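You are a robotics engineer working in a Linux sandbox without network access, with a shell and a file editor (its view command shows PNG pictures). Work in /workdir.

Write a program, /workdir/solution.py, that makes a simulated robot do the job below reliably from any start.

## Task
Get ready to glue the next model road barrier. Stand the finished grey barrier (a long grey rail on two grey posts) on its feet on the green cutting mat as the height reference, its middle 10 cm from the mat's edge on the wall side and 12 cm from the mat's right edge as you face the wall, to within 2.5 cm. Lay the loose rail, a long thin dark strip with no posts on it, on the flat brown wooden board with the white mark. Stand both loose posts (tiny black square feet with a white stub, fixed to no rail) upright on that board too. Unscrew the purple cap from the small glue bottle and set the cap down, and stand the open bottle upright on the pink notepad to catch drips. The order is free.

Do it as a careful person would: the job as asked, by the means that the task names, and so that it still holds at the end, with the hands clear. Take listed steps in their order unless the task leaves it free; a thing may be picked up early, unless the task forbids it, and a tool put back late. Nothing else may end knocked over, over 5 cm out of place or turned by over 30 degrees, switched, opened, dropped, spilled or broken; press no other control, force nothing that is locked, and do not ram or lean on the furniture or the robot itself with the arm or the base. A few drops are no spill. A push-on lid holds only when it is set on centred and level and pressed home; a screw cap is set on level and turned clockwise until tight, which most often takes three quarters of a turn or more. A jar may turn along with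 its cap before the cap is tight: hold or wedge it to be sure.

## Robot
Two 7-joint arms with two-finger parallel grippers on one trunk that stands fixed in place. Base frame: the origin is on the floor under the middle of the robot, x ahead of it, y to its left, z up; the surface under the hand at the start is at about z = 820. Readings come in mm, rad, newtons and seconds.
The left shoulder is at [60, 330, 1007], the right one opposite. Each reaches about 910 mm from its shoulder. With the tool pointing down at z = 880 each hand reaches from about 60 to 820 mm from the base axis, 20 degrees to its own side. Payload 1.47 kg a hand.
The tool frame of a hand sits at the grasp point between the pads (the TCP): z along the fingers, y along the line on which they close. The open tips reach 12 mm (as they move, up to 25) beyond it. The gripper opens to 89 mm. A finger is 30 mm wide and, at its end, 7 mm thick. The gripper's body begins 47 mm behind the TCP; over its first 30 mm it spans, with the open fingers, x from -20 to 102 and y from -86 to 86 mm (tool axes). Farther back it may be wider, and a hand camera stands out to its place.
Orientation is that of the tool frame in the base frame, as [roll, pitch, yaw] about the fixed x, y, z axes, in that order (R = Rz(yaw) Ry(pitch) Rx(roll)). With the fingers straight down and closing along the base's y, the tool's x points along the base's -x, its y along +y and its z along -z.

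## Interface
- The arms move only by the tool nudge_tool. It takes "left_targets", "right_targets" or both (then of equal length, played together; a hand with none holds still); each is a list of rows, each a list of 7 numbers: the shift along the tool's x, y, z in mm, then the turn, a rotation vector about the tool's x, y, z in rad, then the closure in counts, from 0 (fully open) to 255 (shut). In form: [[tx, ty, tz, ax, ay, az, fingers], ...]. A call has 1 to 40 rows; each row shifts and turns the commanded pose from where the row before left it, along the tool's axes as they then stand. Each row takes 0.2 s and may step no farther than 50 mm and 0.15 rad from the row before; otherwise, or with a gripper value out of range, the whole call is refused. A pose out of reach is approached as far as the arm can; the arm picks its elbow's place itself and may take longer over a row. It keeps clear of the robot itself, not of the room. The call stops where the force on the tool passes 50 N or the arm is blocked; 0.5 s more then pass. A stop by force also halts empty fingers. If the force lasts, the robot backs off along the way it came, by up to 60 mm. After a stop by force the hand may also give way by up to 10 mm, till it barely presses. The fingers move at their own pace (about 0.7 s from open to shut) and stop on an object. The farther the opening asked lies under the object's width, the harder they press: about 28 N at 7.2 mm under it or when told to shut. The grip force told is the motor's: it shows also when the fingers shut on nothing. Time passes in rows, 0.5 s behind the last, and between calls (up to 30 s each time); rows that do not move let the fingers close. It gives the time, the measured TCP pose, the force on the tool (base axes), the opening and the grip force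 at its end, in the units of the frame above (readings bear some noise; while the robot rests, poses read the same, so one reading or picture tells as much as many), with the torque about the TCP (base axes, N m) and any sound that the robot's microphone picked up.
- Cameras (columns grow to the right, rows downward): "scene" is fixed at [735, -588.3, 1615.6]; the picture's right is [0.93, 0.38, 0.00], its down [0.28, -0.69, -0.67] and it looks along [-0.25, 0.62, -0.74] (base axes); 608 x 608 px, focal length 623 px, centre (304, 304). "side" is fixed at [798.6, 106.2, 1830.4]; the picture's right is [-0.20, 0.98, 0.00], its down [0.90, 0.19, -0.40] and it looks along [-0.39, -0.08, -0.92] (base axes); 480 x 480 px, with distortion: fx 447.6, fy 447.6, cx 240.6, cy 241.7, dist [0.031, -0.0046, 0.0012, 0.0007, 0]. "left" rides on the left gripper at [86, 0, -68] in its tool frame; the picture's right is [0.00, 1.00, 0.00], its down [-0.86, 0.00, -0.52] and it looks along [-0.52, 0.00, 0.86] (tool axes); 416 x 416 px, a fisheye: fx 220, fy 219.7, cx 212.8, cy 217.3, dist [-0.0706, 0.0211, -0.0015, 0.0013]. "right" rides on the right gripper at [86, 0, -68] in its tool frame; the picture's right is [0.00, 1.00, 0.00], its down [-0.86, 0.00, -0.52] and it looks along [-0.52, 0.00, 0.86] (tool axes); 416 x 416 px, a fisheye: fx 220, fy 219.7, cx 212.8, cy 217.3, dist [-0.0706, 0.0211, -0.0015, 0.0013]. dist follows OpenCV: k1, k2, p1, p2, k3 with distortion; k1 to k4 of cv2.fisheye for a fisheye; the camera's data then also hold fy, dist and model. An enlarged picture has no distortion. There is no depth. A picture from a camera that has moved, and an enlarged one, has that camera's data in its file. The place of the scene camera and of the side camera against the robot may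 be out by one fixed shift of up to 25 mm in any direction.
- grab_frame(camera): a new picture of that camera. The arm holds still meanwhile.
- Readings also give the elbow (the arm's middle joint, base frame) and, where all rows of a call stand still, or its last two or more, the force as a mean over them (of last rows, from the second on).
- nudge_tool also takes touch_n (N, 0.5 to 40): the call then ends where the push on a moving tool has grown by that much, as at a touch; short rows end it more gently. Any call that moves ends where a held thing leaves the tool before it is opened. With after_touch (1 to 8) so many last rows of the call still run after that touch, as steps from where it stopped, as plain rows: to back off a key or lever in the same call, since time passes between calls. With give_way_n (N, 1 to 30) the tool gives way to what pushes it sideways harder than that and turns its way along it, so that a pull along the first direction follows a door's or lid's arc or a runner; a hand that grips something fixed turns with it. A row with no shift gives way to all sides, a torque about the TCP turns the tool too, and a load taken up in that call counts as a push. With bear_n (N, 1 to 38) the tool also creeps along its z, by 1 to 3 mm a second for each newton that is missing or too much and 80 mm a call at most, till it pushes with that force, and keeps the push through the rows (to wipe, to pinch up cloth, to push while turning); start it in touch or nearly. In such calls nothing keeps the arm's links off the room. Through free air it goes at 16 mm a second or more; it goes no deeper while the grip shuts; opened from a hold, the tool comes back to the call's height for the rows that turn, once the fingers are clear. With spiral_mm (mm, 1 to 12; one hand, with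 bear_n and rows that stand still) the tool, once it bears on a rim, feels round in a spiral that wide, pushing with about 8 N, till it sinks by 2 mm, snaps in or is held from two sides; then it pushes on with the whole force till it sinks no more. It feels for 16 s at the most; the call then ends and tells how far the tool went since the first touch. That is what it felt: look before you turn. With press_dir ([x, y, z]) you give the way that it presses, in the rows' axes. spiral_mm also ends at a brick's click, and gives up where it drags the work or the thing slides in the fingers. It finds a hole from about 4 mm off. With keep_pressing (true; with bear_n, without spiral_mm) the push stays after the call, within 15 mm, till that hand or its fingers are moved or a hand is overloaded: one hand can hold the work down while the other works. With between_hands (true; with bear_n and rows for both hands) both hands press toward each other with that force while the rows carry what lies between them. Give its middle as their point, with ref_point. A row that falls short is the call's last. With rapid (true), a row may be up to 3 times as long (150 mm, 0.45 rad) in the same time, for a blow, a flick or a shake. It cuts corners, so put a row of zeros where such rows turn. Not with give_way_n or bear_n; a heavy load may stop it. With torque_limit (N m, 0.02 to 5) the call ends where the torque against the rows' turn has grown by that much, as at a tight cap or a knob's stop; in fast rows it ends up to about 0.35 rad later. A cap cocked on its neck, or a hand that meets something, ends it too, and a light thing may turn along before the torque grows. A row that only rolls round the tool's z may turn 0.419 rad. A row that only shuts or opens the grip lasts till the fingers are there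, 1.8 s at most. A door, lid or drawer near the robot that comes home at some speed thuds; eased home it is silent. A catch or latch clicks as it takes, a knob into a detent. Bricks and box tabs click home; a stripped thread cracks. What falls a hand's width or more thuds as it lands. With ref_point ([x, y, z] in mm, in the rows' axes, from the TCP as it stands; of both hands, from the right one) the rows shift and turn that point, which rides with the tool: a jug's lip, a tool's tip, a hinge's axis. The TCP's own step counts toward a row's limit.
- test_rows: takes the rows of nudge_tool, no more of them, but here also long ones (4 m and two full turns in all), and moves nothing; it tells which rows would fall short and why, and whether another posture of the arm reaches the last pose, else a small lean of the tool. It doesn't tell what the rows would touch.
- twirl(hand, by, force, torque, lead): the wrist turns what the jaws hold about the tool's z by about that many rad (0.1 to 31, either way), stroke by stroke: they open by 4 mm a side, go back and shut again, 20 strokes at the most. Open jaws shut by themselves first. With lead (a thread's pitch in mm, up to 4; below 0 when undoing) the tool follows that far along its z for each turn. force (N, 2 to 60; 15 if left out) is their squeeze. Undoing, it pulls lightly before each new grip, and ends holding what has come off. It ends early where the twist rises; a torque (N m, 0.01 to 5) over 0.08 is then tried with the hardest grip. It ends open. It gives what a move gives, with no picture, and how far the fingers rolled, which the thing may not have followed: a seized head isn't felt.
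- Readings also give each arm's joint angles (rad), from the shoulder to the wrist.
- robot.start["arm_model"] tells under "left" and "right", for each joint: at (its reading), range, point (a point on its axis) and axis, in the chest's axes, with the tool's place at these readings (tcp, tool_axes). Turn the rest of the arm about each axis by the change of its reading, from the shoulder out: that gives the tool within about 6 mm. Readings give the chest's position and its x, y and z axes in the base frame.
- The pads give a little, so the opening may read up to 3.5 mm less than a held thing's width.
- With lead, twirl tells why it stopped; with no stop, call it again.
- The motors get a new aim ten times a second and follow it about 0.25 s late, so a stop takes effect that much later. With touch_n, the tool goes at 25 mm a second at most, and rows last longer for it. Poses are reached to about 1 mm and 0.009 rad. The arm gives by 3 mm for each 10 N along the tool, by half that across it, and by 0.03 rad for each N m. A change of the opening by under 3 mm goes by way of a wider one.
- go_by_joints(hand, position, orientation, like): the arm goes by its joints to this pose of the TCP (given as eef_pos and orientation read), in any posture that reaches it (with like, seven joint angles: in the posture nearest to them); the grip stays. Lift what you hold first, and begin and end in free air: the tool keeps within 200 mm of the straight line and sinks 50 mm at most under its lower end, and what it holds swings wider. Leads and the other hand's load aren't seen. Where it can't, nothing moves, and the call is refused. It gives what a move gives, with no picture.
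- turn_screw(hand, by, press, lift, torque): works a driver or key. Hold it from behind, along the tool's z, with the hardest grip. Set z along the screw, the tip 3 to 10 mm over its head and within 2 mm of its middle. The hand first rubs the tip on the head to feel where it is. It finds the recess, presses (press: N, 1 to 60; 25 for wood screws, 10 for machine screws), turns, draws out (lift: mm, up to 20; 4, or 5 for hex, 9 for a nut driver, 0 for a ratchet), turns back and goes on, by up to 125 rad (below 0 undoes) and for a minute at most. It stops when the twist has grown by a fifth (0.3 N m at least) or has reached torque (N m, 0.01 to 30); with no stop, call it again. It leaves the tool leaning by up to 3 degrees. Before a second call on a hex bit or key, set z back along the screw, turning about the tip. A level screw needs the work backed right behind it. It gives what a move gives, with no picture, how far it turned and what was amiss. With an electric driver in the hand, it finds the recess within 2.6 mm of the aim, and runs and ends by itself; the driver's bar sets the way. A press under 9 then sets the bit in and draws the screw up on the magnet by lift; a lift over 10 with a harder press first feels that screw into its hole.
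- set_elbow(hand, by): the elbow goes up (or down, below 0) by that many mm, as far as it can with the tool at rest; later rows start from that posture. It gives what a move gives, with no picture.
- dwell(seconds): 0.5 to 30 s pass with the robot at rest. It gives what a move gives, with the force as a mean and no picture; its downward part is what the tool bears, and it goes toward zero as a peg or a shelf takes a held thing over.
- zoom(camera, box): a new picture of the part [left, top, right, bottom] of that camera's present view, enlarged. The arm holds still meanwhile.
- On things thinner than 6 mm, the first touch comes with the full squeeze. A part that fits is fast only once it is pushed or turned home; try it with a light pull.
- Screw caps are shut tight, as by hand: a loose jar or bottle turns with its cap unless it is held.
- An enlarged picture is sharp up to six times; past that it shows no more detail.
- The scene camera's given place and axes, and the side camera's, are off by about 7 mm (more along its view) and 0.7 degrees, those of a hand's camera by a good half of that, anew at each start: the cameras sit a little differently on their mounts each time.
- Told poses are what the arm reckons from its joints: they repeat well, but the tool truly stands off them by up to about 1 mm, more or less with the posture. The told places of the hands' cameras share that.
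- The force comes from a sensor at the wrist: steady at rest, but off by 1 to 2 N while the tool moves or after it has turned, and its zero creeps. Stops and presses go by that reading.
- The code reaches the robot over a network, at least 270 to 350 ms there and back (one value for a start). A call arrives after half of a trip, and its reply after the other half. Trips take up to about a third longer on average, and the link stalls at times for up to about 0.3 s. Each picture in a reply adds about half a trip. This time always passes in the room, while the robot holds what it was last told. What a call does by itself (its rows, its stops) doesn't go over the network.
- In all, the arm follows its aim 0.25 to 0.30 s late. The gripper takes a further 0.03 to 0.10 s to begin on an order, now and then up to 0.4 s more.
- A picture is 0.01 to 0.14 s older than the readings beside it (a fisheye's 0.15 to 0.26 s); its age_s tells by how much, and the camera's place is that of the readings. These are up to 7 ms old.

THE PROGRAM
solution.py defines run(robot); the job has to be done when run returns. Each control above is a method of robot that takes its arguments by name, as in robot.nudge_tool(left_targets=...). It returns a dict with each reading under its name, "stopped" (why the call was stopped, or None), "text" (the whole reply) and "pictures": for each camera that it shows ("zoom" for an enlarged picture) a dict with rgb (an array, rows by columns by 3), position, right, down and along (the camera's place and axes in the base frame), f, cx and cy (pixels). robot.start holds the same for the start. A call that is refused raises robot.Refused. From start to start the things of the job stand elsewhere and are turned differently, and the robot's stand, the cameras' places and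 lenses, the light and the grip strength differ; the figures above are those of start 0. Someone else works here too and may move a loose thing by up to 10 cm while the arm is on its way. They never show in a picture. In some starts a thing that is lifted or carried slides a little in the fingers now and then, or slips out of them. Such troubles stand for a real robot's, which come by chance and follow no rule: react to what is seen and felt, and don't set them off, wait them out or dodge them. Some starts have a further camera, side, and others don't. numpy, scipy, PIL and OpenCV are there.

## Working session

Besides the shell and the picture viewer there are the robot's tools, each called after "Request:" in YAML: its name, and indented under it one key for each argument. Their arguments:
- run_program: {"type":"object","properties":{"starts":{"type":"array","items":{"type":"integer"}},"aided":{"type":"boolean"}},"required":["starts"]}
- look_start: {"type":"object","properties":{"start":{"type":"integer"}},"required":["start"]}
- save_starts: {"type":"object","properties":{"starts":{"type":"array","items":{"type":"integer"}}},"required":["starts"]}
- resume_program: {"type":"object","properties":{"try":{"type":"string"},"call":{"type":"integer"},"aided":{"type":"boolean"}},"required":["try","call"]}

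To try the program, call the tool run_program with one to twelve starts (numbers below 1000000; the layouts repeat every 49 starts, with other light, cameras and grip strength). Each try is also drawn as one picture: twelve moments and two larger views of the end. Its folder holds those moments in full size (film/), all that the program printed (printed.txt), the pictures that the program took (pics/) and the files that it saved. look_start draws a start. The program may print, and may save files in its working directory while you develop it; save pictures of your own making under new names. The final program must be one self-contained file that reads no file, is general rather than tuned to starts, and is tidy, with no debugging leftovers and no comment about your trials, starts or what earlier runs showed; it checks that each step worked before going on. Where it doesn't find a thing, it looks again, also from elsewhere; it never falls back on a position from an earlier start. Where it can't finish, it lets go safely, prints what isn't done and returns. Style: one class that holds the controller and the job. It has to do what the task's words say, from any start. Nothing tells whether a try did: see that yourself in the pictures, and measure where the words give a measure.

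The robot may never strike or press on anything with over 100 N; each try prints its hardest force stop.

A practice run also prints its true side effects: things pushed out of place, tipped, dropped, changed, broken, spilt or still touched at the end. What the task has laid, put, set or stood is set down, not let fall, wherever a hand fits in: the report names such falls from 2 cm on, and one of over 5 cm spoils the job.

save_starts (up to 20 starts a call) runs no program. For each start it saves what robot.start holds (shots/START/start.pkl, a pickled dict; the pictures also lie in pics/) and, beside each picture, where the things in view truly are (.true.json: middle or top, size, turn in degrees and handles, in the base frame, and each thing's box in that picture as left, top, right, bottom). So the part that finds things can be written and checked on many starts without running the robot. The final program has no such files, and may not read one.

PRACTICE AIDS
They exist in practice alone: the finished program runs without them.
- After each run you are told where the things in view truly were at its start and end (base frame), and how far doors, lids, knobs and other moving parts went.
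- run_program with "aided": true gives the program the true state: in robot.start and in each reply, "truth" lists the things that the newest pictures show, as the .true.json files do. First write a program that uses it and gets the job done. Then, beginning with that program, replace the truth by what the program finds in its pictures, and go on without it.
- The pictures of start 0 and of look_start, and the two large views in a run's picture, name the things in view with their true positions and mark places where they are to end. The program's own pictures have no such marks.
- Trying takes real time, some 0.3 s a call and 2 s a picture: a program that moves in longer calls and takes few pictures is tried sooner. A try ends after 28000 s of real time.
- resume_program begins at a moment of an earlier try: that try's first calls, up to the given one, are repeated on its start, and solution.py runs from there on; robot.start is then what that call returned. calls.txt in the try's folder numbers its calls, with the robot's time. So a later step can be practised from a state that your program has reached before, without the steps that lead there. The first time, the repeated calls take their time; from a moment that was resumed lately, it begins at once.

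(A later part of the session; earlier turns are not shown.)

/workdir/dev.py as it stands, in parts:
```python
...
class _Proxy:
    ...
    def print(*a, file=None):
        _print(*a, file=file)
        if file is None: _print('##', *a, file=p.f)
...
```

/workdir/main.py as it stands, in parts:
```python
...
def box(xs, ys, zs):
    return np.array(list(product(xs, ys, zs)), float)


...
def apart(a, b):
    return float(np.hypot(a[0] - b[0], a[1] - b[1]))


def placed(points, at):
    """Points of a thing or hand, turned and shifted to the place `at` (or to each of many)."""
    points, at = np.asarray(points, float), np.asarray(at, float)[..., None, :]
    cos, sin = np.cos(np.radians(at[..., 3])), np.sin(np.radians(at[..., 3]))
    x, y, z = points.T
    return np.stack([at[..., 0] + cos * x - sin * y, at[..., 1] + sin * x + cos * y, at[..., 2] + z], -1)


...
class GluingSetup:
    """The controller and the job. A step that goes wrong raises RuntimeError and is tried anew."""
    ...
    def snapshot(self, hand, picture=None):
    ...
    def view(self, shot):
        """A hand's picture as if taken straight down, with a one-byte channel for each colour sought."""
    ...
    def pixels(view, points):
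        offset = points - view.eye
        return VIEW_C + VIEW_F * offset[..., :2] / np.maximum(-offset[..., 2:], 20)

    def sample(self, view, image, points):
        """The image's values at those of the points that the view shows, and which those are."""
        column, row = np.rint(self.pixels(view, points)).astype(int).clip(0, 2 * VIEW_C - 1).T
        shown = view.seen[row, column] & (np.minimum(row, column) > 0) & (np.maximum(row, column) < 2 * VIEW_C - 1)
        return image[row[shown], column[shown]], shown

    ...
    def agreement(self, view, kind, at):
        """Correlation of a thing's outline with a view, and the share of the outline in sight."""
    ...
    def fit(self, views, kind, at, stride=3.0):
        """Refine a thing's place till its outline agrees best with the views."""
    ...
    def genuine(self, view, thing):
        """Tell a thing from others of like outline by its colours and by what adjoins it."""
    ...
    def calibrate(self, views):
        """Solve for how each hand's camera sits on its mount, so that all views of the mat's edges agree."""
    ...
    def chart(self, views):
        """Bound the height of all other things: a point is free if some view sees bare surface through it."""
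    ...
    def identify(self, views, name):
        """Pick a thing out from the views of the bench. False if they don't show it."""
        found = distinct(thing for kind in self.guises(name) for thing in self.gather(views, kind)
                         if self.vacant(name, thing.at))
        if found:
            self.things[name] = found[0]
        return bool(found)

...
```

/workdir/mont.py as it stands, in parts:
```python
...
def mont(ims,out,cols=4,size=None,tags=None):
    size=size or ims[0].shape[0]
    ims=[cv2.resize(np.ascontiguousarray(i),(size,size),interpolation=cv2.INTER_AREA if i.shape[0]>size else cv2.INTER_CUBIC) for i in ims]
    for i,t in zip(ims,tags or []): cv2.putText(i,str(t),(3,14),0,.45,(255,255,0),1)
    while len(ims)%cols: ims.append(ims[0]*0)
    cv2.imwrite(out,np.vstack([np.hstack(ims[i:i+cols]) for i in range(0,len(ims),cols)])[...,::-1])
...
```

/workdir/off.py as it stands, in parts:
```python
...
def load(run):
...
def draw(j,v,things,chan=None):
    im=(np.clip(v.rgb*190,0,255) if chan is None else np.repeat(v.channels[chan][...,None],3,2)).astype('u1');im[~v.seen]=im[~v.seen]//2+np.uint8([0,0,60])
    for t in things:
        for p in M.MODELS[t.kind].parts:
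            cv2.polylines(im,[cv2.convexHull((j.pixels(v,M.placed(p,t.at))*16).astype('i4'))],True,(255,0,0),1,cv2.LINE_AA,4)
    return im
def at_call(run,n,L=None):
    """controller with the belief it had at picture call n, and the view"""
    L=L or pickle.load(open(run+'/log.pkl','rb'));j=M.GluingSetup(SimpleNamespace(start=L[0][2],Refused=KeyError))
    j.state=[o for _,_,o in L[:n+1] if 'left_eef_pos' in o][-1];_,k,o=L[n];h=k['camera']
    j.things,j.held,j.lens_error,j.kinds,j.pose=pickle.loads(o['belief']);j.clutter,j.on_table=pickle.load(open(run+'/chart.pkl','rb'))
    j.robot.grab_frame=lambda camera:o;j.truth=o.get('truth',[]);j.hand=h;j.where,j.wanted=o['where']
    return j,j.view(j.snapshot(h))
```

View /workdir/my/a.png

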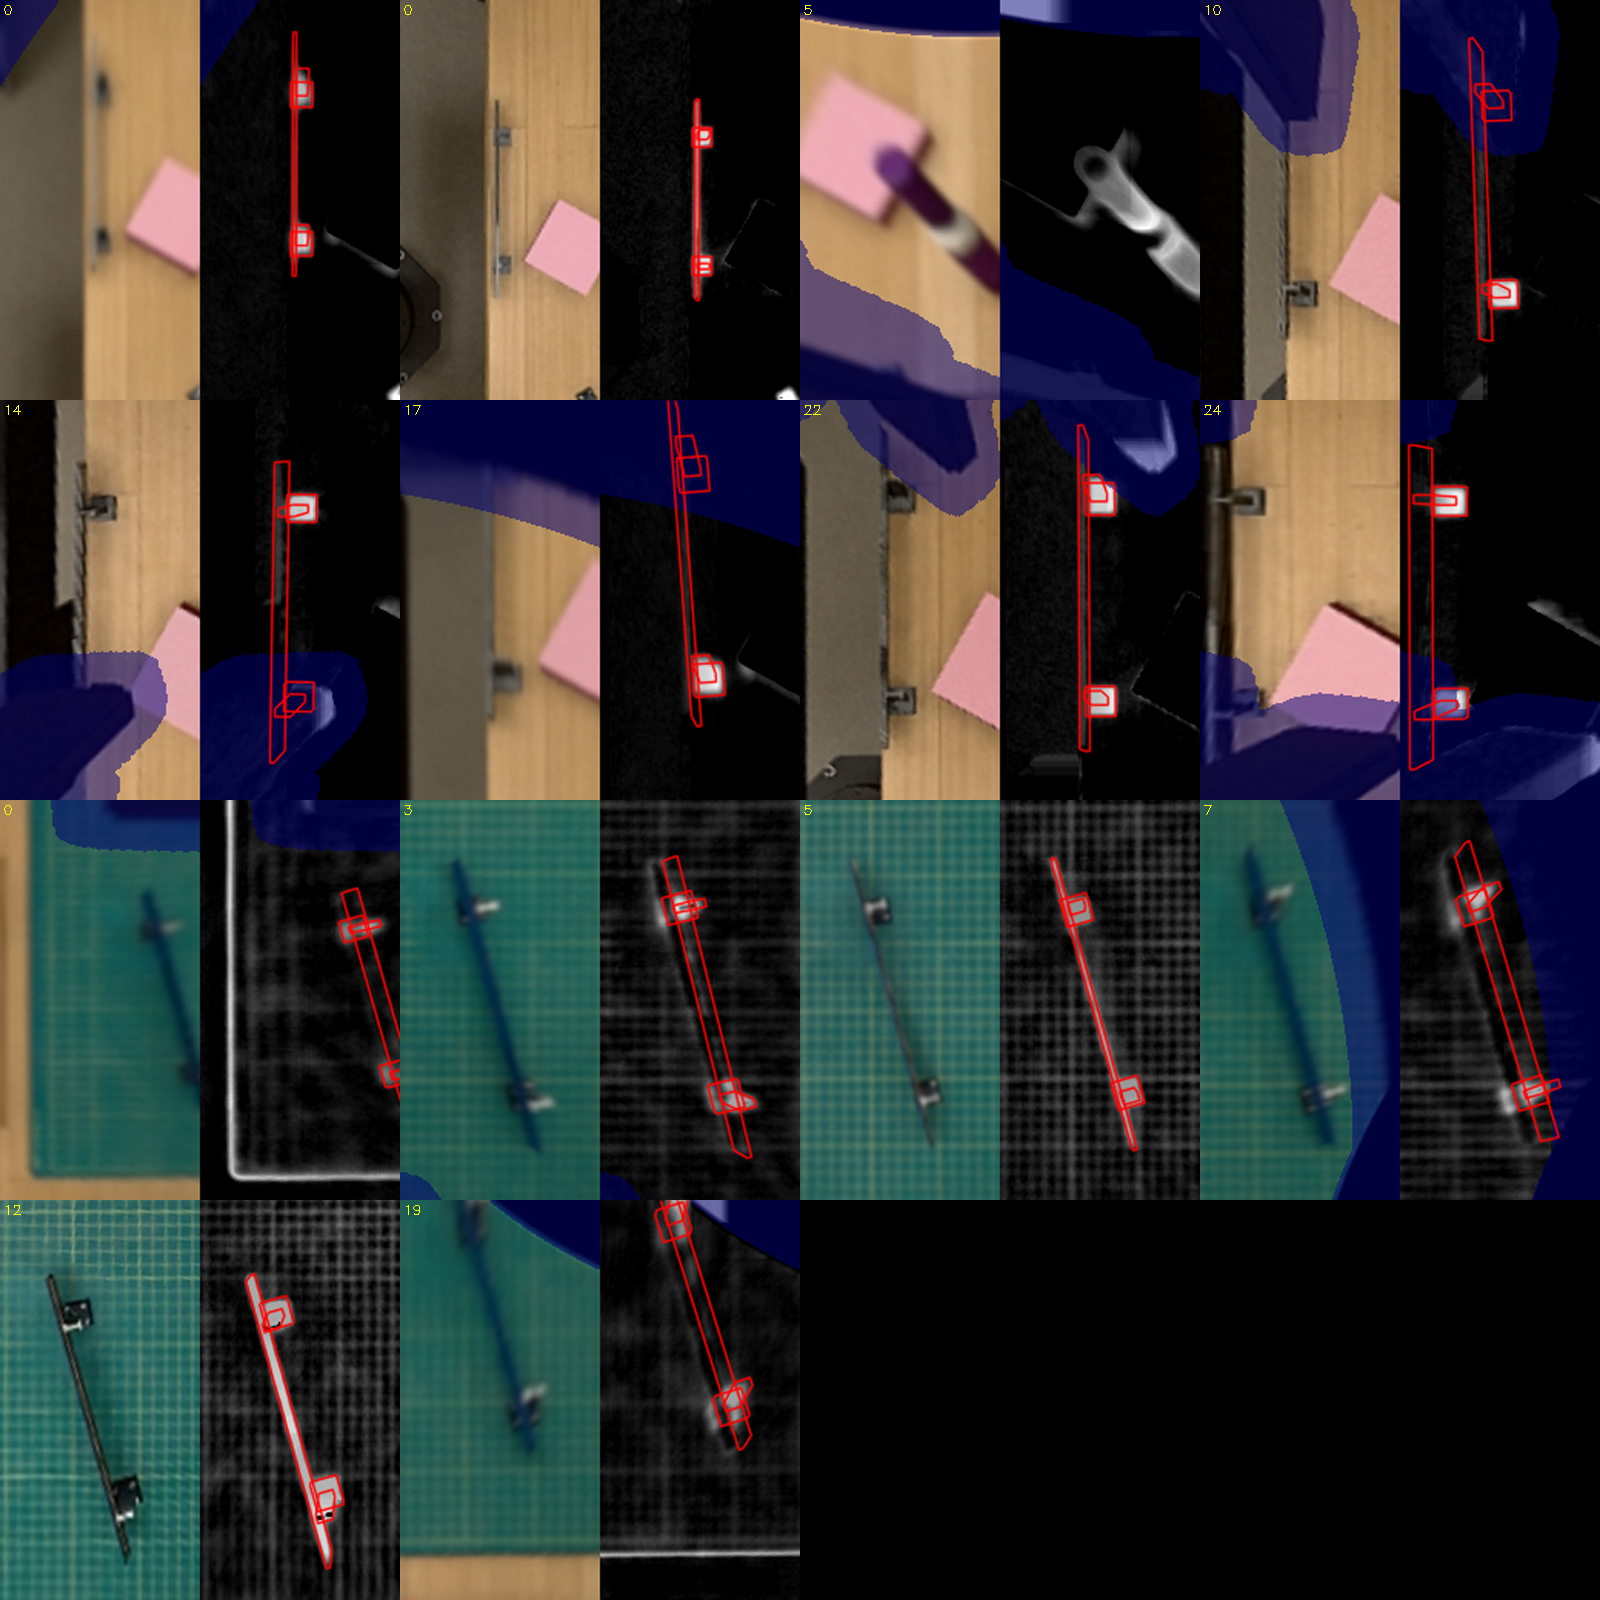

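```bash
cd /workdir && cat runs/030_start28/pics/004_left.json; echo; ls runs/030_start28/pics | grep png | tr '\n' ' '; echo; grep -n grab runs/030_start28/calls.txt | cut -d: -f2 | cut -d' ' -f1,2 | tr '\n' ';'; echo; ls runs/030_start30/pics | grep png | tr '\n' ' '; cat mont.py; ls runs/030_start28
```

```text
{"position": [479.1, 78.2, 1115.9], "right": [-1.0, 0.0023, -0.0021], "down": [0.0014, 0.9331, 0.3595], "along": [0.0027, 0.3595, -0.9331], "f": 220.0, "cx": 212.8, "cy": 217.3, "fy": 219.7, "dist": [-0.0706, 0.0211, -0.0015, 0.0013], "model": "fisheye", "age_s": 0.212}
000_left.png 000_right.png 000_scene.png 000_side.png 004_left.png 007_left.png 009_left.png 013_right.png 016_right.png 018_right.png 021_right.png 025_right.png 028_right.png 046_right.png 048_right.png 054_left.png 063_right.png 067_right.png 115_right.png 117_right.png 120_right.png 130_right.png 138_right.png 143_left.png 147_left.png 149_left.png 151_left.png 153_left.png 162_left.png 169_left.png 174_right.png 178_left.png 180_left.png 190_left.png 197_left.png 199_left.png 203_right.png 206_right.png 213_left.png 218_right.png 220_right.png 224_right.png 226_right.png 231_right.png 235_left.png 240_right.png 242_right.png 246_right.png 248_right.png 253_right.png 255_right.png 259_right.png 264_left.png 268_right.png 270_right.png 275_right.png 277_right.png 281_right.png 283_right.png 288_right.png 292_left.png 
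3 9.6;5 12.9;7 15.6;10 21.3;12 24.8;14 28.3;16 56.9;19 62.0;21 67.7;35 92.8;37 96.1;41 109.1;48 128.0;51 137.6;90 231.8;92 237.3;94 240.6;103 255.1;110 269.8;115 280.8;118 287.9;120 290.1;122 292.6;124 296.7;132 312.9;138 325.9;142 337.1;146 348.0;148 352.0;157 366.3;163 379.9;165 383.9;169 393.3;171 399.9;178 416.0;182 425.1;184 431.7;188 439.2;190 442.6;194 453.4;198 464.2;202 472.9;204 479.7;208 489.6;210 496.8;214 505.9;216 509.2;220 521.9;224 534.5;228 543.7;230 550.3;234 559.5;236 566.0;240 574.1;242 577.4;246 588.0;250 598.4;
000_left.png 000_right.png 000_scene.png 000_side.png 004_left.png 007_left.png 009_left.png 013_right.png 016_right.png 018_right.png 022_left.png 028_right.png 030_right.png 047_left.png 050_left.png 056_right.png 070_right.png 073_right.png 115_right.png 118_right.png 120_right.png 130_right.png 138_right.png 144_left.png 147_left.png 149_left.png 153_left.png 158_left.png 160_left.png 163_left.png 167_left.png 169_left.png 178_left.png 185_left.png 187_left.png 195_left.png 202_left.png 204_left.png 209_right.png 216_right.png 224_right.png 227_right.png 229_right.png 234_left.png 236_left.png 238_left.png 240_left.png 244_left.png 246_left.png 248_left.png 253_left.png 255_left.png 259_right.png 261_right.png 266_left.png 268_left.png 270_left.png 274_left.png 276_left.png 278_left.png 282_left.png 285_left.png 289_right.png 291_right.png 295_left.png 297_left.png 299_left.png 304_left.png 306_left.png 308_left.png 312_left.png import pickle,sys,cv2,numpy as np
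def mont(ims,out,cols=4,size=None,tags=None):
    size=size or ims[0].shape[0]
    ims=[cv2.resize(np.ascontiguousarray(i),(size,size),interpolation=cv2.INTER_AREA if i.shape[0]>size else cv2.INTER_CUBIC) for i in ims]
    for i,t in zip(ims,tags or []): cv2.putText(i,str(t),(3,14),0,.45,(255,255,0),1)
    while len(ims)%cols: ims.append(ims[0]*0)
    cv2.imwrite(out,np.vstack([np.hstack(ims[i:i+cols]) for i in range(0,len(ims),cols)])[...,::-1])
if __name__=='__main__':
    L=pickle.load(open(sys.argv[1]+'/log.pkl','rb'))[int(sys.argv[2]):int(sys.argv[3])]
    mont([l['pic']['rgb'] for l in L],sys.argv[4],int(sys.argv[5]),int(sys.argv[6]),[l['tag'] for l in L])
calls.txt
film
film.png
pics
printed.txt
solution.py
```

View /workdir/runs/030_start28/film.png

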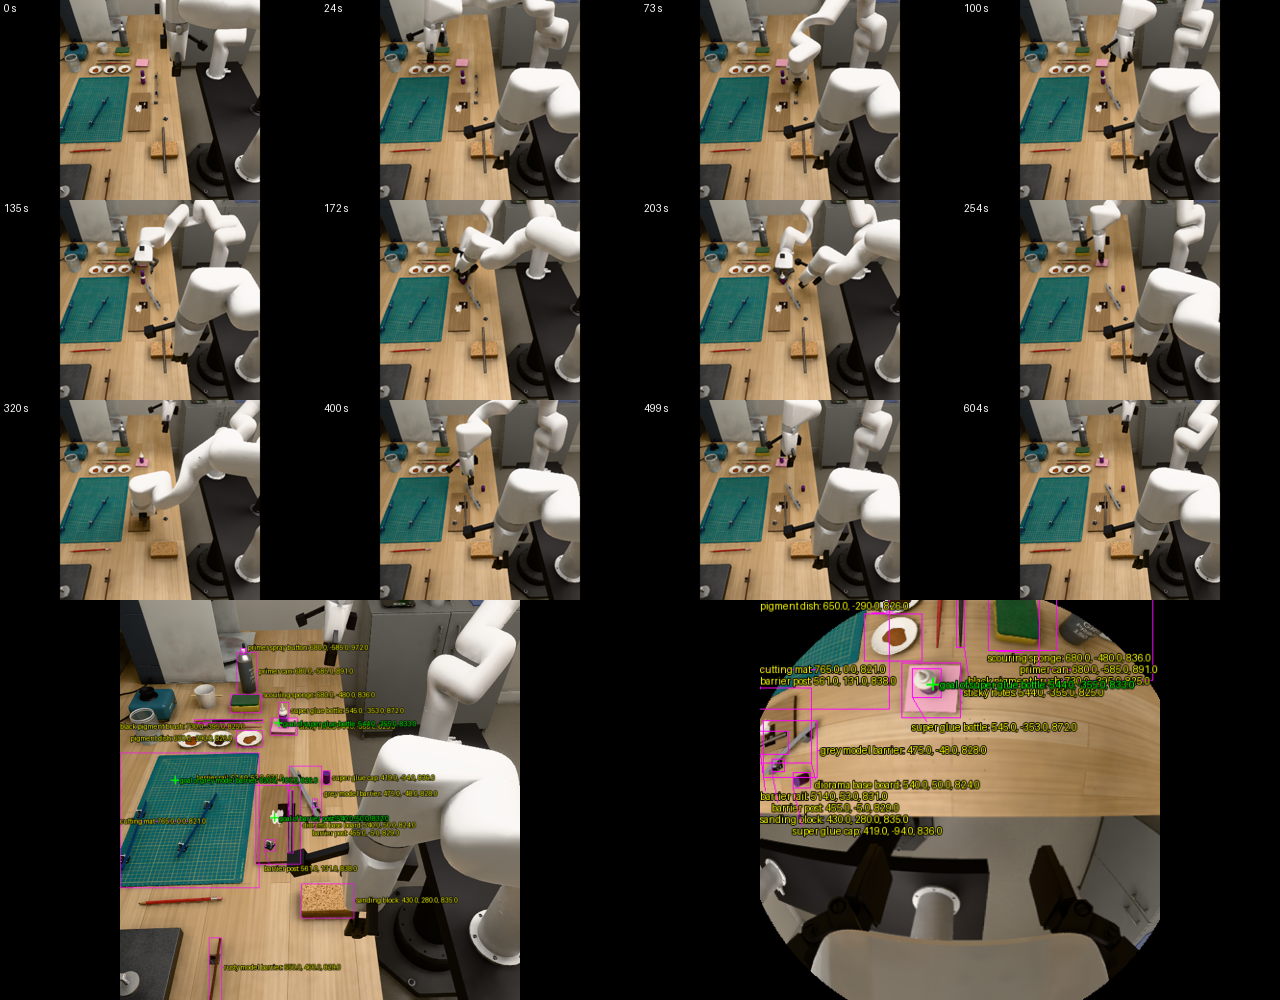

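```bash
cd /workdir && cat >> off.py <<'E'
def picshots(run):
    """shots from a run's pics folder (no log): pose derived from the camera"""
    import json,os
    from scipy.spatial.transform import Rotation
    L0=pickle.load(open('runs/031_start28/log.pkl','rb'))[0][2];j=M.GluingSetup(SimpleNamespace(start=L0,Refused=KeyError))
    calls=[0,0]+[int(l.split()[0]) for l in open(run+'/calls.txt') if 'grab_frame' in l];shots=[]
    C=np.array([[0,1,0],[-.857,0,-.515],[-.515,0,.857]]).T
    for n,f in zip(calls,sorted(glob.glob(run+'/pics/*_left.json')+glob.glob(run+'/pics/*_right.json'))):
        p=json.load(open(f));p['rgb']=cv2.imread(f[:-4]+'png')[...,::-1].copy();h='left' if 'left' in f else 'right'
        A=Rotation.from_matrix(np.array([p[k] for k in('right','down','along')]).T@C.T);tcp=np.array(p['position'])-A.apply([86,0,-68])
        j.state={h+'_eef_pos':tcp,h+'_orientation':A.as_euler('xyz'),h+'_grip_width':88.8};s=j.snapshot(h,p);s.n=n;s.state=j.state;shots.append(s)
    return j,shots
def picsurvey(j,shots,upto=14):
    S=[s for s in shots if s.n<=upto];j.calibrate([j.view(s) for s in S]);views=[j.view(s) for s in S]
    for n in(*M.SURFACES,*M.DESTINATIONS):
        if n!='cap': j.identify(views,n)
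    j.chart(views)
def crop(j,v,at,R,things=(),chan=None):
    u,w=j.pixels(v,np.array(at[:3],float)).astype(int);R=int(min(370,R*260/(v.eye[2]-830)));u,w=np.clip([u,w],R,740-R)
    return draw(j,v,things,chan)[w-R:w+R,u-R:u+R]
E
cat > t2.py <<'E'
from off import *
j,shots=picshots('runs/030_start28');picsurvey(j,shots)
pickle.dump((j.things,j.lens_error,j.clutter,j.on_table),open('my/b28.pkl','wb'))
print({k:t.at for k,t in j.things.items()})
ims=[];tags=[]
for s in shots:
    if s.n in(35,37,41,169,171,182,184,188,190):
        v=j.view(s);f=max([j.fit([v],'fallen barrier',[475,-48,820,y]) for y in(21,201)],key=lambda f:f.score)
        print(s.n,v.eye,f.at,round(f.score,2),round(f.share,2))
        ims+=[crop(j,v,f.at,130),crop(j,v,f.at,130,[f,j.things['first post']],'grey')];tags+=[s.n]*2
mont(ims[:16],'my/a.png',4,400,tags)
E
python3 t2.py
```

```text
{'mat': array([766.3,   0.7, 820. ,  90.3]), 'board': array([540.3,  48.5, 820. ,  90.2]), 'pad': array([ 545.2, -355.2,  820. ,   -4.7]), 'barrier': array([ 456.2, -142.1,  820. ,  270.1]), 'bottle': array([ 530.6, -159.5,  820. ,    0. ]), 'rail': array([428.1, 280.7, 845.2,  90.3]), 'first post': array([460.9,  -5.1, 820. ,   7.7]), 'second post': array([415. , 103.8, 820. ,  56.9])}
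35 [ 754.2   -9.3 1068.8] [475. -48. 820.  21.] 0.0 0.0
37 [ 501.7  -37.9 1068.7] [475.1 -48.1 820.   20.7] 0.85 1.0
41 [ 416.5 -143.  1005.7] [477.4 -47.9 820.   21. ] 0.68 1.0
169 [ 483.2  -48.4 1067.4] [476.1 -48.5 820.   20.7] 0.84 1.0
171 [586.1 -85.  973.5] [471.2 -50.8 820.   19.6] 0.68 1.0
182 [ 475.2  -49.8 1068.2] [476.6 -47.9 820.   20.7] 0.84 1.0
184 [586.6 -84.  973.7] [470.7 -50.7 820.   19.6] 0.68 1.0
188 [ 549.1 -356.5 1068. ] [475.4 -43.2 820.   19.4] 0.68 0.64
190 [ 425.3  -93.9 1068.6] [478.9 -46.9 820.   20.6] 0.73 1.0
```

View /workdir/my/a.png

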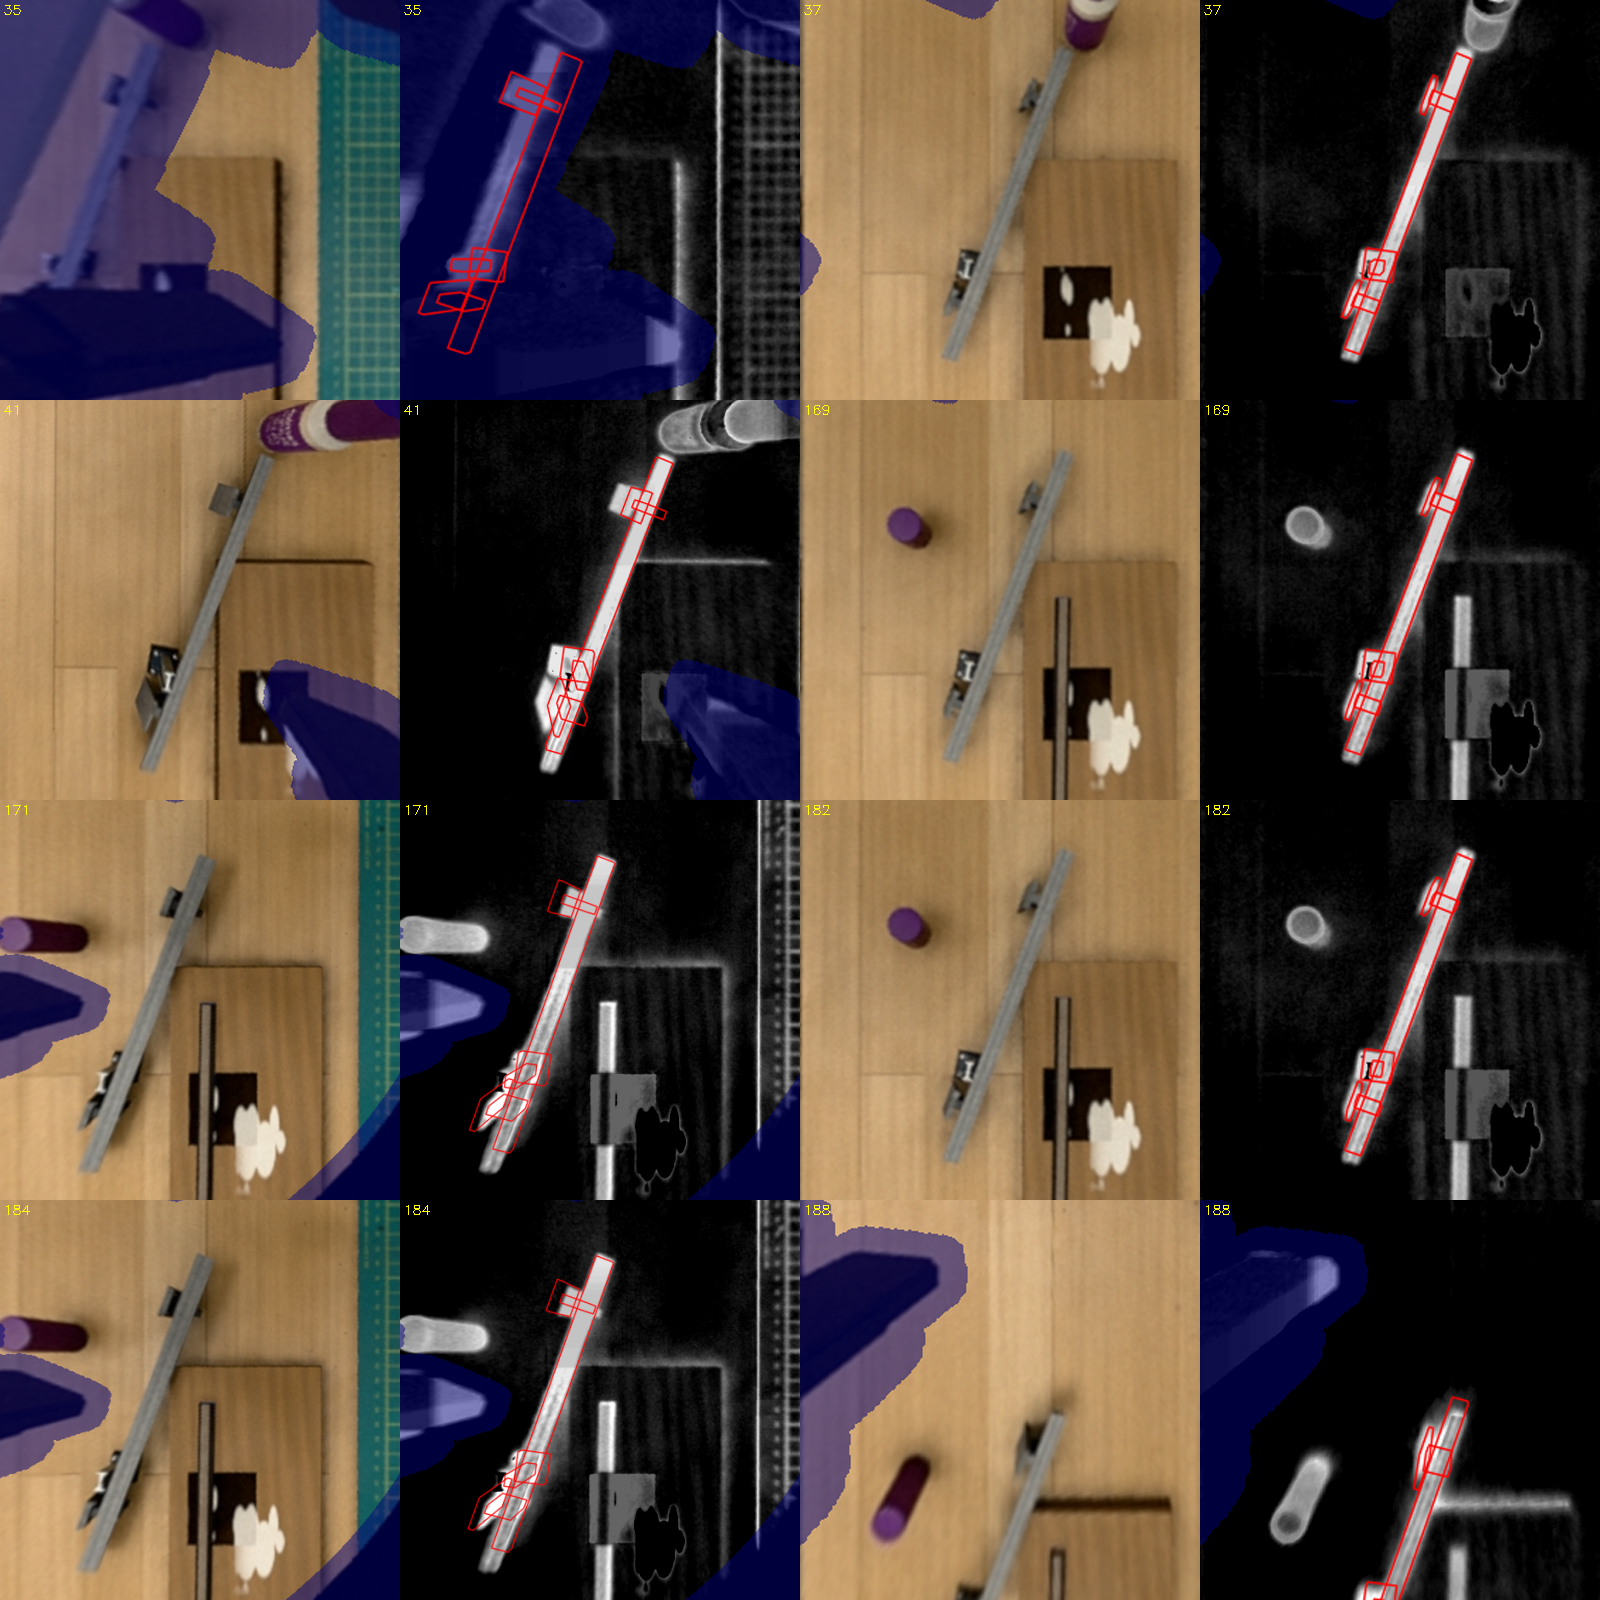

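```bash
cd /workdir && nproc && free -g | head -2 && ls runs/*/log.pkl | wc -l && df -h /workdir | tail -1 && cat > t2.py <<'E'
from off import *
j,shots=picshots('runs/030_start30')
ims=[];tags=[]
for s in shots:
    v=j.view(s)
    if M.apart(v.eye,(541,60))<110 and s.n>14:
        ims+=[crop(j,v,[541,60,829],170)];tags+=[s.n]
mont(ims[:12],'my/a.png',4,300,tags)
E
python3 t2.py
```

```text
2
               total        used        free      shared  buff/cache   available
Mem:               3           0           3           0           0           3
99
/dev/vda        252G  6.0G   76G   8% /
```

View /workdir/my/a.png

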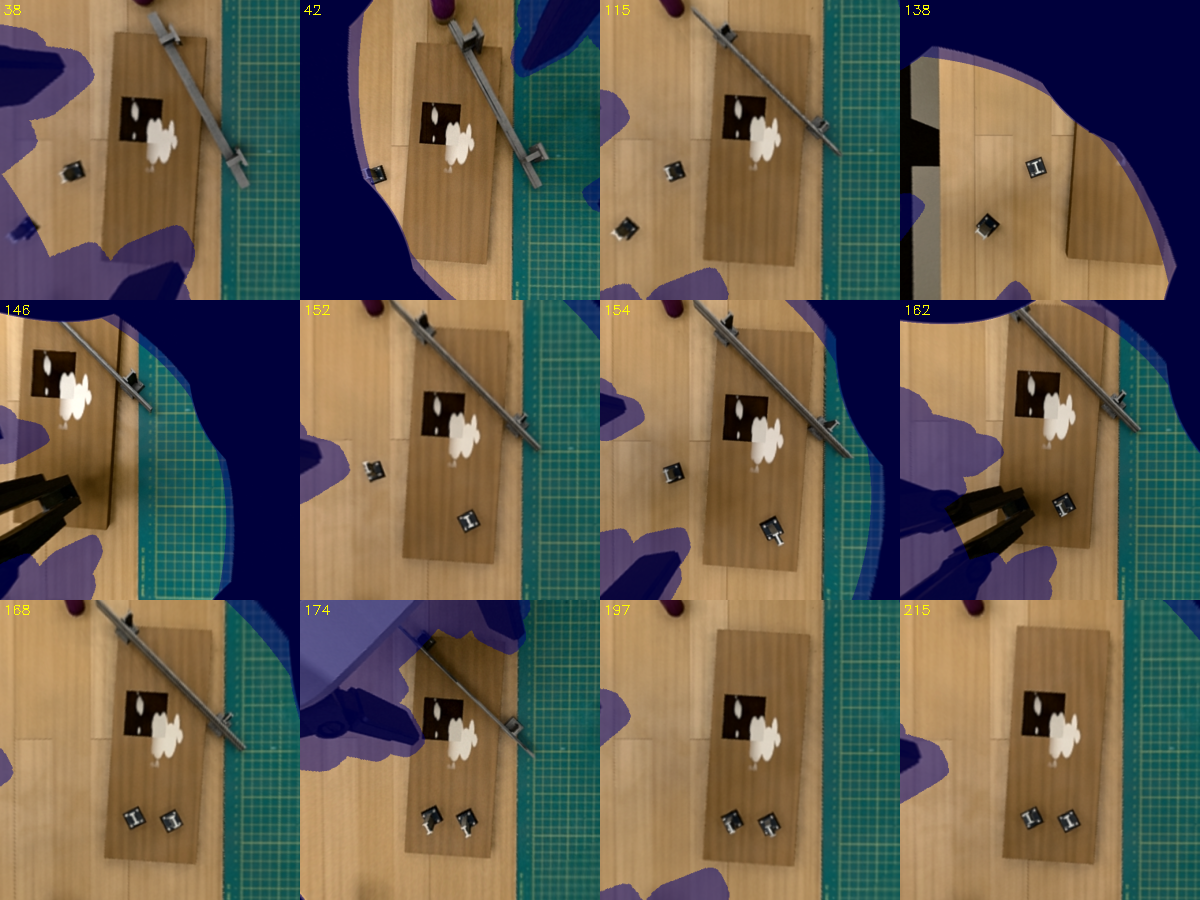

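```bash
cd /workdir && cat > t3.py <<'E'
from off import *
import os
rows=[]
runs=sorted(glob.glob('runs/0*/log.pkl'))[int(sys.argv[1])::2]
seen=set()
for r in runs[::-1]:
    run=os.path.dirname(r);st=run.split('_')[1]
    if st in seen: continue
    try: L=pickle.load(open(r,'rb'))
    except Exception as e: continue
    if 'left' not in L[0][2].get('pictures',{}) : continue
    seen.add(st);cnt=0
    for n,(name,k,o) in enumerate(L):
        if name!='grab_frame' or 'belief' not in o or k['camera'] not in('left','right') or n>45: continue
        T=o.get('truth',[]);c=[]
        for t in T:
            if t['name']=='grey model barrier' and t['centre'][2]<833 and not t.get('tilt'): c.append(('grey',[*t['centre'][:2],t['centre'][2]-9,t['yaw']]))
            if t['name']=='glued barrier rail': c.append(('glued',[t['centre'][0]+7,t['centre'][1]-1,823,t['yaw']]))
            if t['name'] in('blue model barrier','rusty model barrier'): c.append((t['name'][:4],[*t['centre'][:2],820,t['yaw']]))
        if not c: continue
        try: j,v=at_call(run,n,L)
        except Exception as e: break
        for lab,at in c:
            at=np.array(at,float)
            if j.agreement(v,'barrier',at)[1]<.45: continue
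            f=j.fit([v],'barrier',at)
            P=lambda xs,ys,zs: j.sample(v,v.rgb,M.placed(M.box(xs,ys,zs),f.at))[0]
            rows.append(dict(run=run,n=n,lab=lab,score=f.score,share=f.share,gen=j.genuine(v,f),at=f.at,off=M.apart(f.at,at),eye=v.eye,
              feet=P(np.r_[-78:-61:2,62:79:2],np.r_[-2:9:2],[3]),stub=P(np.r_[-72:-67,68:73],np.r_[-4:6],[8,13,18]),rail=P(np.r_[-100:101:2],[-8,-7,-6],[14]),
              ims=[cv2.resize(crop(j,v,M.placed([[x,0,8]],f.at)[0],22),(48,48)) for x in(-70,70)]))
    print(run,len(rows),flush=True)
pickle.dump(rows,open(f'my/bar{sys.argv[1]}.pkl','wb'))
E
export OMP_NUM_THREADS=1 OPENBLAS_NUM_THREADS=1; (python3 t3.py 0 | tail -1) & (python3 t3.py 1 | tail -1); wait
```

```text
runs/005_start13 689
runs/005_start1 731
```

```bash
cd /workdir && cat > t4.py <<'E'
from off import *
R=pickle.load(open('my/bar0.pkl','rb'))+pickle.load(open('my/bar1.pkl','rb'))
np.set_printoptions(precision=2)
q=[0,1,5,25,50,75,95,99,100]
for r in R: r['d']=np.linalg.norm(r['eye']-r['at'][:3])
ims=[];tags=[]
for lab,mat in(('grey',0),('grey',1),('glued',1),('blue',0),('rust',0)):
    A=[r for r in R if r['lab']==lab and (r['at'][2]>821)==mat];S=[r for r in A if r['score']>.6 and len(r['feet'])>20 and len(r['stub'])>20]
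    print(lab,mat,len(A),len(S),'gen',np.mean([r['gen'] for r in S]))
    if not S: continue
    for nm,f in dict(score=lambda r:r['score'],feet50=lambda r:np.median(r['feet'][:,0]),feet75=lambda r:np.percentile(r['feet'][:,0],75),stub=lambda r:np.percentile(r['stub'].min(1),95),
       ratio=lambda r:np.percentile(r['stub'].min(1),95)/np.median(r['feet'][:,0]),diff=lambda r:np.percentile(r['stub'].min(1),95)-np.median(r['feet'][:,0]),rail=lambda r:np.median(r['rail'][:,0])).items():
        print('  ',nm.ljust(7),np.percentile([f(r) for r in S],q))
    if lab[0]=='g':
      for r in S[::max(1,len(S)//32)][:32]: ims+=r['ims'];tags+=[lab[:2],int(r['d'])]
mont(ims,'my/a.png',16,90,tags)
E
python3 t4.py
```

```text
grey 0 537 509 gen 0.9587426326129665
   score   [0.61 0.64 0.75 0.85 0.88 0.9  0.91 0.92 0.92]
   feet50  [0.16 0.17 0.21 0.33 0.39 0.43 0.49 0.52 0.57]
   feet75  [0.3  0.32 0.37 0.43 0.47 0.51 0.55 0.58 0.69]
   stub    [0.06 0.32 0.36 0.47 0.54 0.61 0.67 0.7  0.74]
   ratio   [0.13 0.71 0.84 1.16 1.41 1.65 3.08 3.64 4.17]
   diff    [-0.41 -0.15 -0.08  0.06  0.16  0.24  0.44  0.49  0.52]
   rail    [0.25 0.29 0.35 0.45 0.52 0.58 0.66 0.68 0.71]
grey 1 65 65 gen 1.0
   score   [0.76 0.76 0.77 0.8  0.81 0.84 0.85 0.86 0.86]
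   feet50  [0.12 0.16 0.2  0.22 0.24 0.27 0.37 0.45 0.48]
   feet75  [0.28 0.3  0.32 0.34 0.37 0.4  0.47 0.52 0.57]
   stub    [0.48 0.49 0.51 0.56 0.6  0.63 0.67 0.68 0.68]
   ratio   [1.34 1.38 1.64 2.23 2.43 2.77 3.19 3.84 4.68]
   diff    [0.16 0.17 0.22 0.3  0.35 0.4  0.45 0.47 0.48]
   rail    [0.3  0.34 0.38 0.41 0.44 0.47 0.51 0.56 0.59]
glued 1 509 361 gen 0.997229916897507
   score   [0.61 0.65 0.7  0.75 0.81 0.83 0.86 0.87 0.88]
   feet50  [0.09 0.1  0.12 0.15 0.17 0.2  0.28 0.32 0.35]
   feet75  [0.17 0.2  0.21 0.26 0.31 0.38 0.52 0.54 0.57]
   stub    [0.7  0.73 0.77 0.85 0.93 1.05 1.32 1.4  1.63]
   ratio   [ 2.3   2.41  2.95  4.36  5.64  6.88  9.28 11.63 14.97]
   diff    [0.41 0.45 0.52 0.66 0.76 0.89 1.16 1.26 1.37]
   rail    [0.11 0.13 0.17 0.22 0.25 0.29 0.37 0.39 0.39]
blue 0 261 22 gen 0.045454545454545456
   score   [0.61 0.61 0.62 0.86 0.87 0.88 0.88 0.88 0.88]
   feet50  [0.04 0.04 0.04 0.08 0.1  0.13 0.15 0.16 0.16]
   feet75  [0.06 0.07 0.1  0.13 0.19 0.2  0.22 0.38 0.43]
   stub    [0.72 0.72 0.73 0.77 0.82 0.89 0.99 1.17 1.22]
   ratio   [ 5.12  5.15  5.29  6.1   8.61 11.79 21.58 26.01 27.11]
   diff    [0.59 0.59 0.59 0.65 0.73 0.81 0.93 1.09 1.14]
   rail    [0.02 0.02 0.02 0.05 0.07 0.1  0.19 0.2  0.2 ]
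rust 0 48 13 gen 0.15384615384615385
   score   [0.6  0.6  0.6  0.61 0.62 0.65 0.68 0.68 0.68]
   feet50  [0.28 0.29 0.32 0.36 0.36 0.37 0.38 0.39 0.39]
   feet75  [0.38 0.38 0.38 0.39 0.4  0.4  0.44 0.44 0.44]
   stub    [0.15 0.15 0.15 0.18 0.2  0.21 0.24 0.27 0.28]
   ratio   [0.43 0.43 0.44 0.48 0.53 0.58 0.72 0.73 0.74]
   diff    [-0.21 -0.21 -0.2  -0.19 -0.17 -0.15 -0.09 -0.08 -0.08]
   rail    [0.37 0.37 0.37 0.39 0.41 0.42 0.45 0.47 0.48]
```

View /workdir/my/a.png

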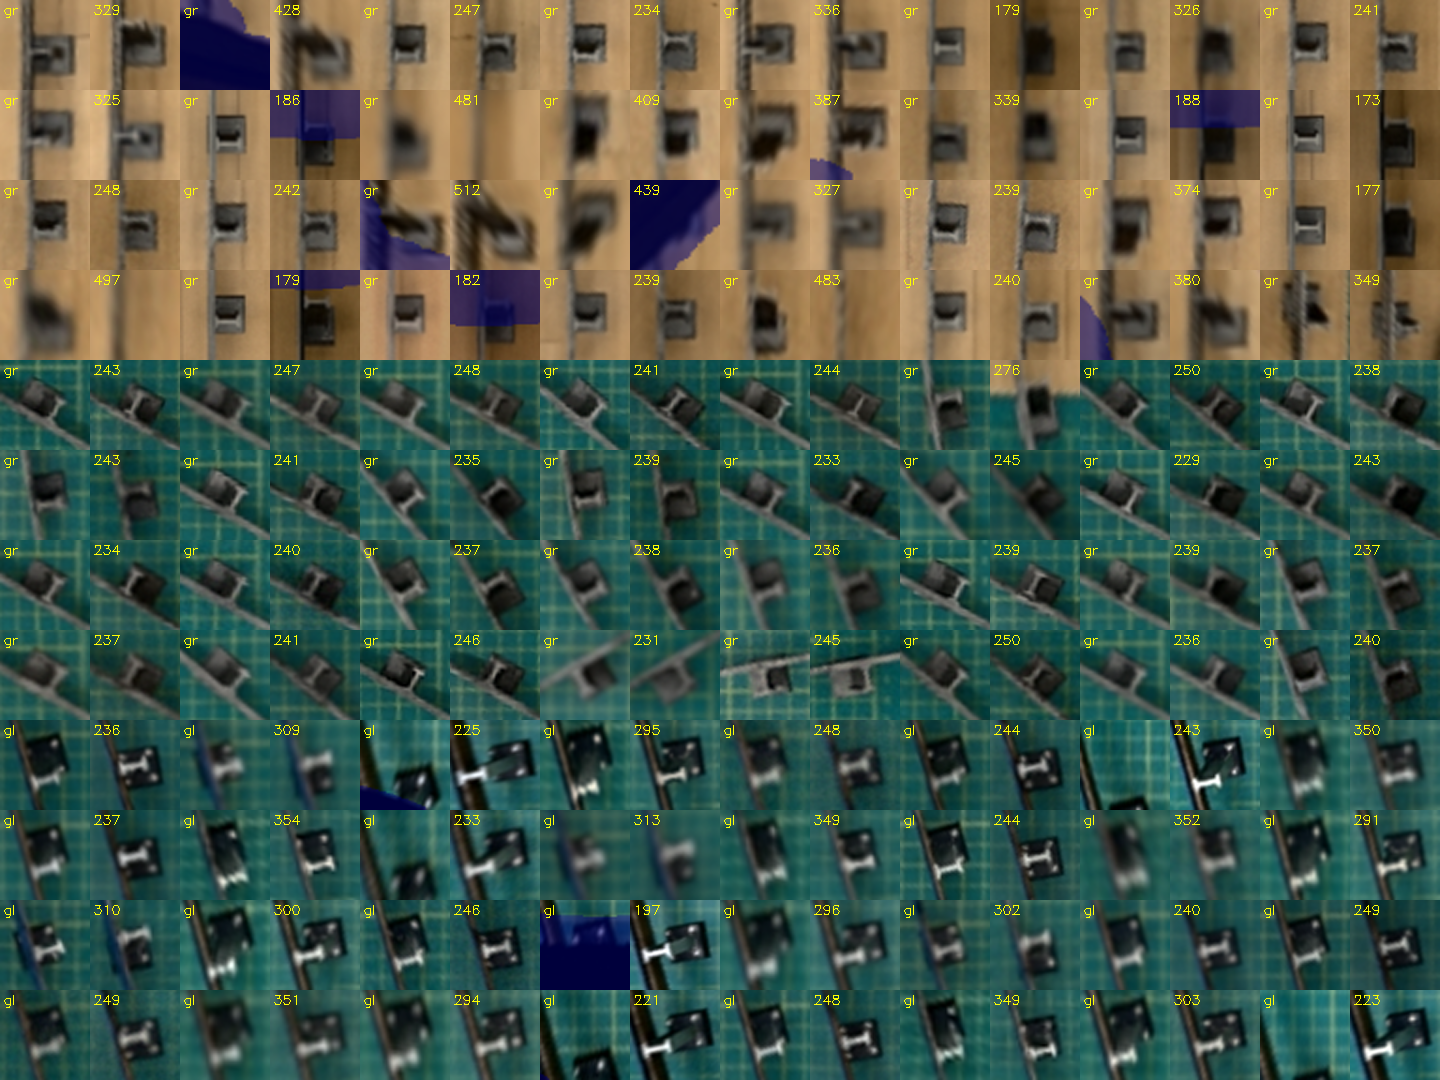

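```bash
cd /workdir && cat > t4.py <<'E'
from off import *
R=pickle.load(open('my/bar0.pkl','rb'))+pickle.load(open('my/bar1.pkl','rb'))
np.set_printoptions(precision=2)
q=[0,1,5,25,50,75,95,99,100]
for lab,mat in(('grey',0),('grey',1),('glued',1),('blue',0),('rust',0)):
    A=[r for r in R if r['lab']==lab and (r['at'][2]>821)==mat];S=[r for r in A if r['score']>.55 and len(r['feet'])>20 and len(r['stub'])>20]
    print(lab,mat,len(A),len(S))
    st=lambda r:r['stub'].min(1).max()
    for nm,f in dict(max=st,ratio=lambda r:st(r)/np.mean(r['rail'][:,0]),diff=lambda r:st(r)-np.mean(r['rail'][:,0]),tint=lambda r:r['rail'][:,2].mean()/r['rail'][:,0].mean(),ftint=lambda r:r['feet'][:,2].mean()/r['feet'][:,0].mean()).items():
        print('  ',nm.ljust(7),np.percentile([f(r) for r in S],q))
E
python3 t4.py
```

```text
grey 0 537 512
   max     [0.18 0.36 0.42 0.53 0.61 0.68 0.74 0.78 0.82]
   ratio   [0.43 0.73 0.89 1.01 1.19 1.36 1.66 1.89 2.35]
   diff    [-0.25 -0.16 -0.07  0.01  0.1   0.17  0.27  0.34  0.43]
   tint    [0.5  0.54 0.6  0.69 0.74 0.77 0.82 0.84 0.95]
   ftint   [0.68 0.71 0.73 0.77 0.8  0.83 0.87 0.98 1.14]
grey 1 65 65
   max     [0.55 0.55 0.58 0.63 0.68 0.73 0.8  0.83 0.85]
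   ratio   [1.2  1.24 1.29 1.47 1.59 1.7  1.94 1.97 1.99]
   diff    [0.1  0.11 0.13 0.21 0.25 0.28 0.37 0.4  0.41]
   tint    [0.9  0.95 0.98 1.   1.02 1.04 1.06 1.07 1.07]
   ftint   [0.85 0.88 0.92 0.95 0.97 0.99 1.   1.04 1.04]
glued 1 509 369
   max     [0.76 0.8  0.83 0.98 1.06 1.18 1.38 1.47 1.63]
   ratio   [2.64 2.7  2.91 3.31 3.74 4.45 6.09 7.25 8.63]
   diff    [0.48 0.53 0.57 0.69 0.79 0.89 1.14 1.26 1.32]
   tint    [0.48 0.53 0.58 0.87 1.   1.16 1.42 1.71 1.95]
   ftint   [1.04 1.07 1.1  1.13 1.17 1.23 1.39 1.45 1.51]
blue 0 261 31
   max     [0.74 0.75 0.78 0.85 0.94 1.1  1.27 1.4  1.42]
   ratio   [ 1.97  2.06  2.57  5.95  8.51 14.59 40.37 62.4  64.97]
   diff    [0.36 0.38 0.5  0.7  0.84 1.   1.13 1.22 1.26]
   tint    [ 1.08  1.11  1.2   1.91  3.12  5.03 11.69 20.43 22.18]
   ftint   [0.8  0.81 0.84 1.8  2.29 2.73 3.89 4.65 4.71]
rust 0 48 35
   max     [0.21 0.21 0.22 0.24 0.27 0.31 0.38 0.42 0.42]
   ratio   [0.49 0.5  0.54 0.62 0.68 0.79 0.99 1.16 1.2 ]
   diff    [-0.24 -0.22 -0.18 -0.15 -0.12 -0.08 -0.    0.06  0.07]
   tint    [0.05 0.05 0.06 0.1  0.13 0.17 0.22 0.29 0.31]
   ftint   [0.22 0.23 0.26 0.3  0.39 0.42 0.52 0.56 0.58]
```

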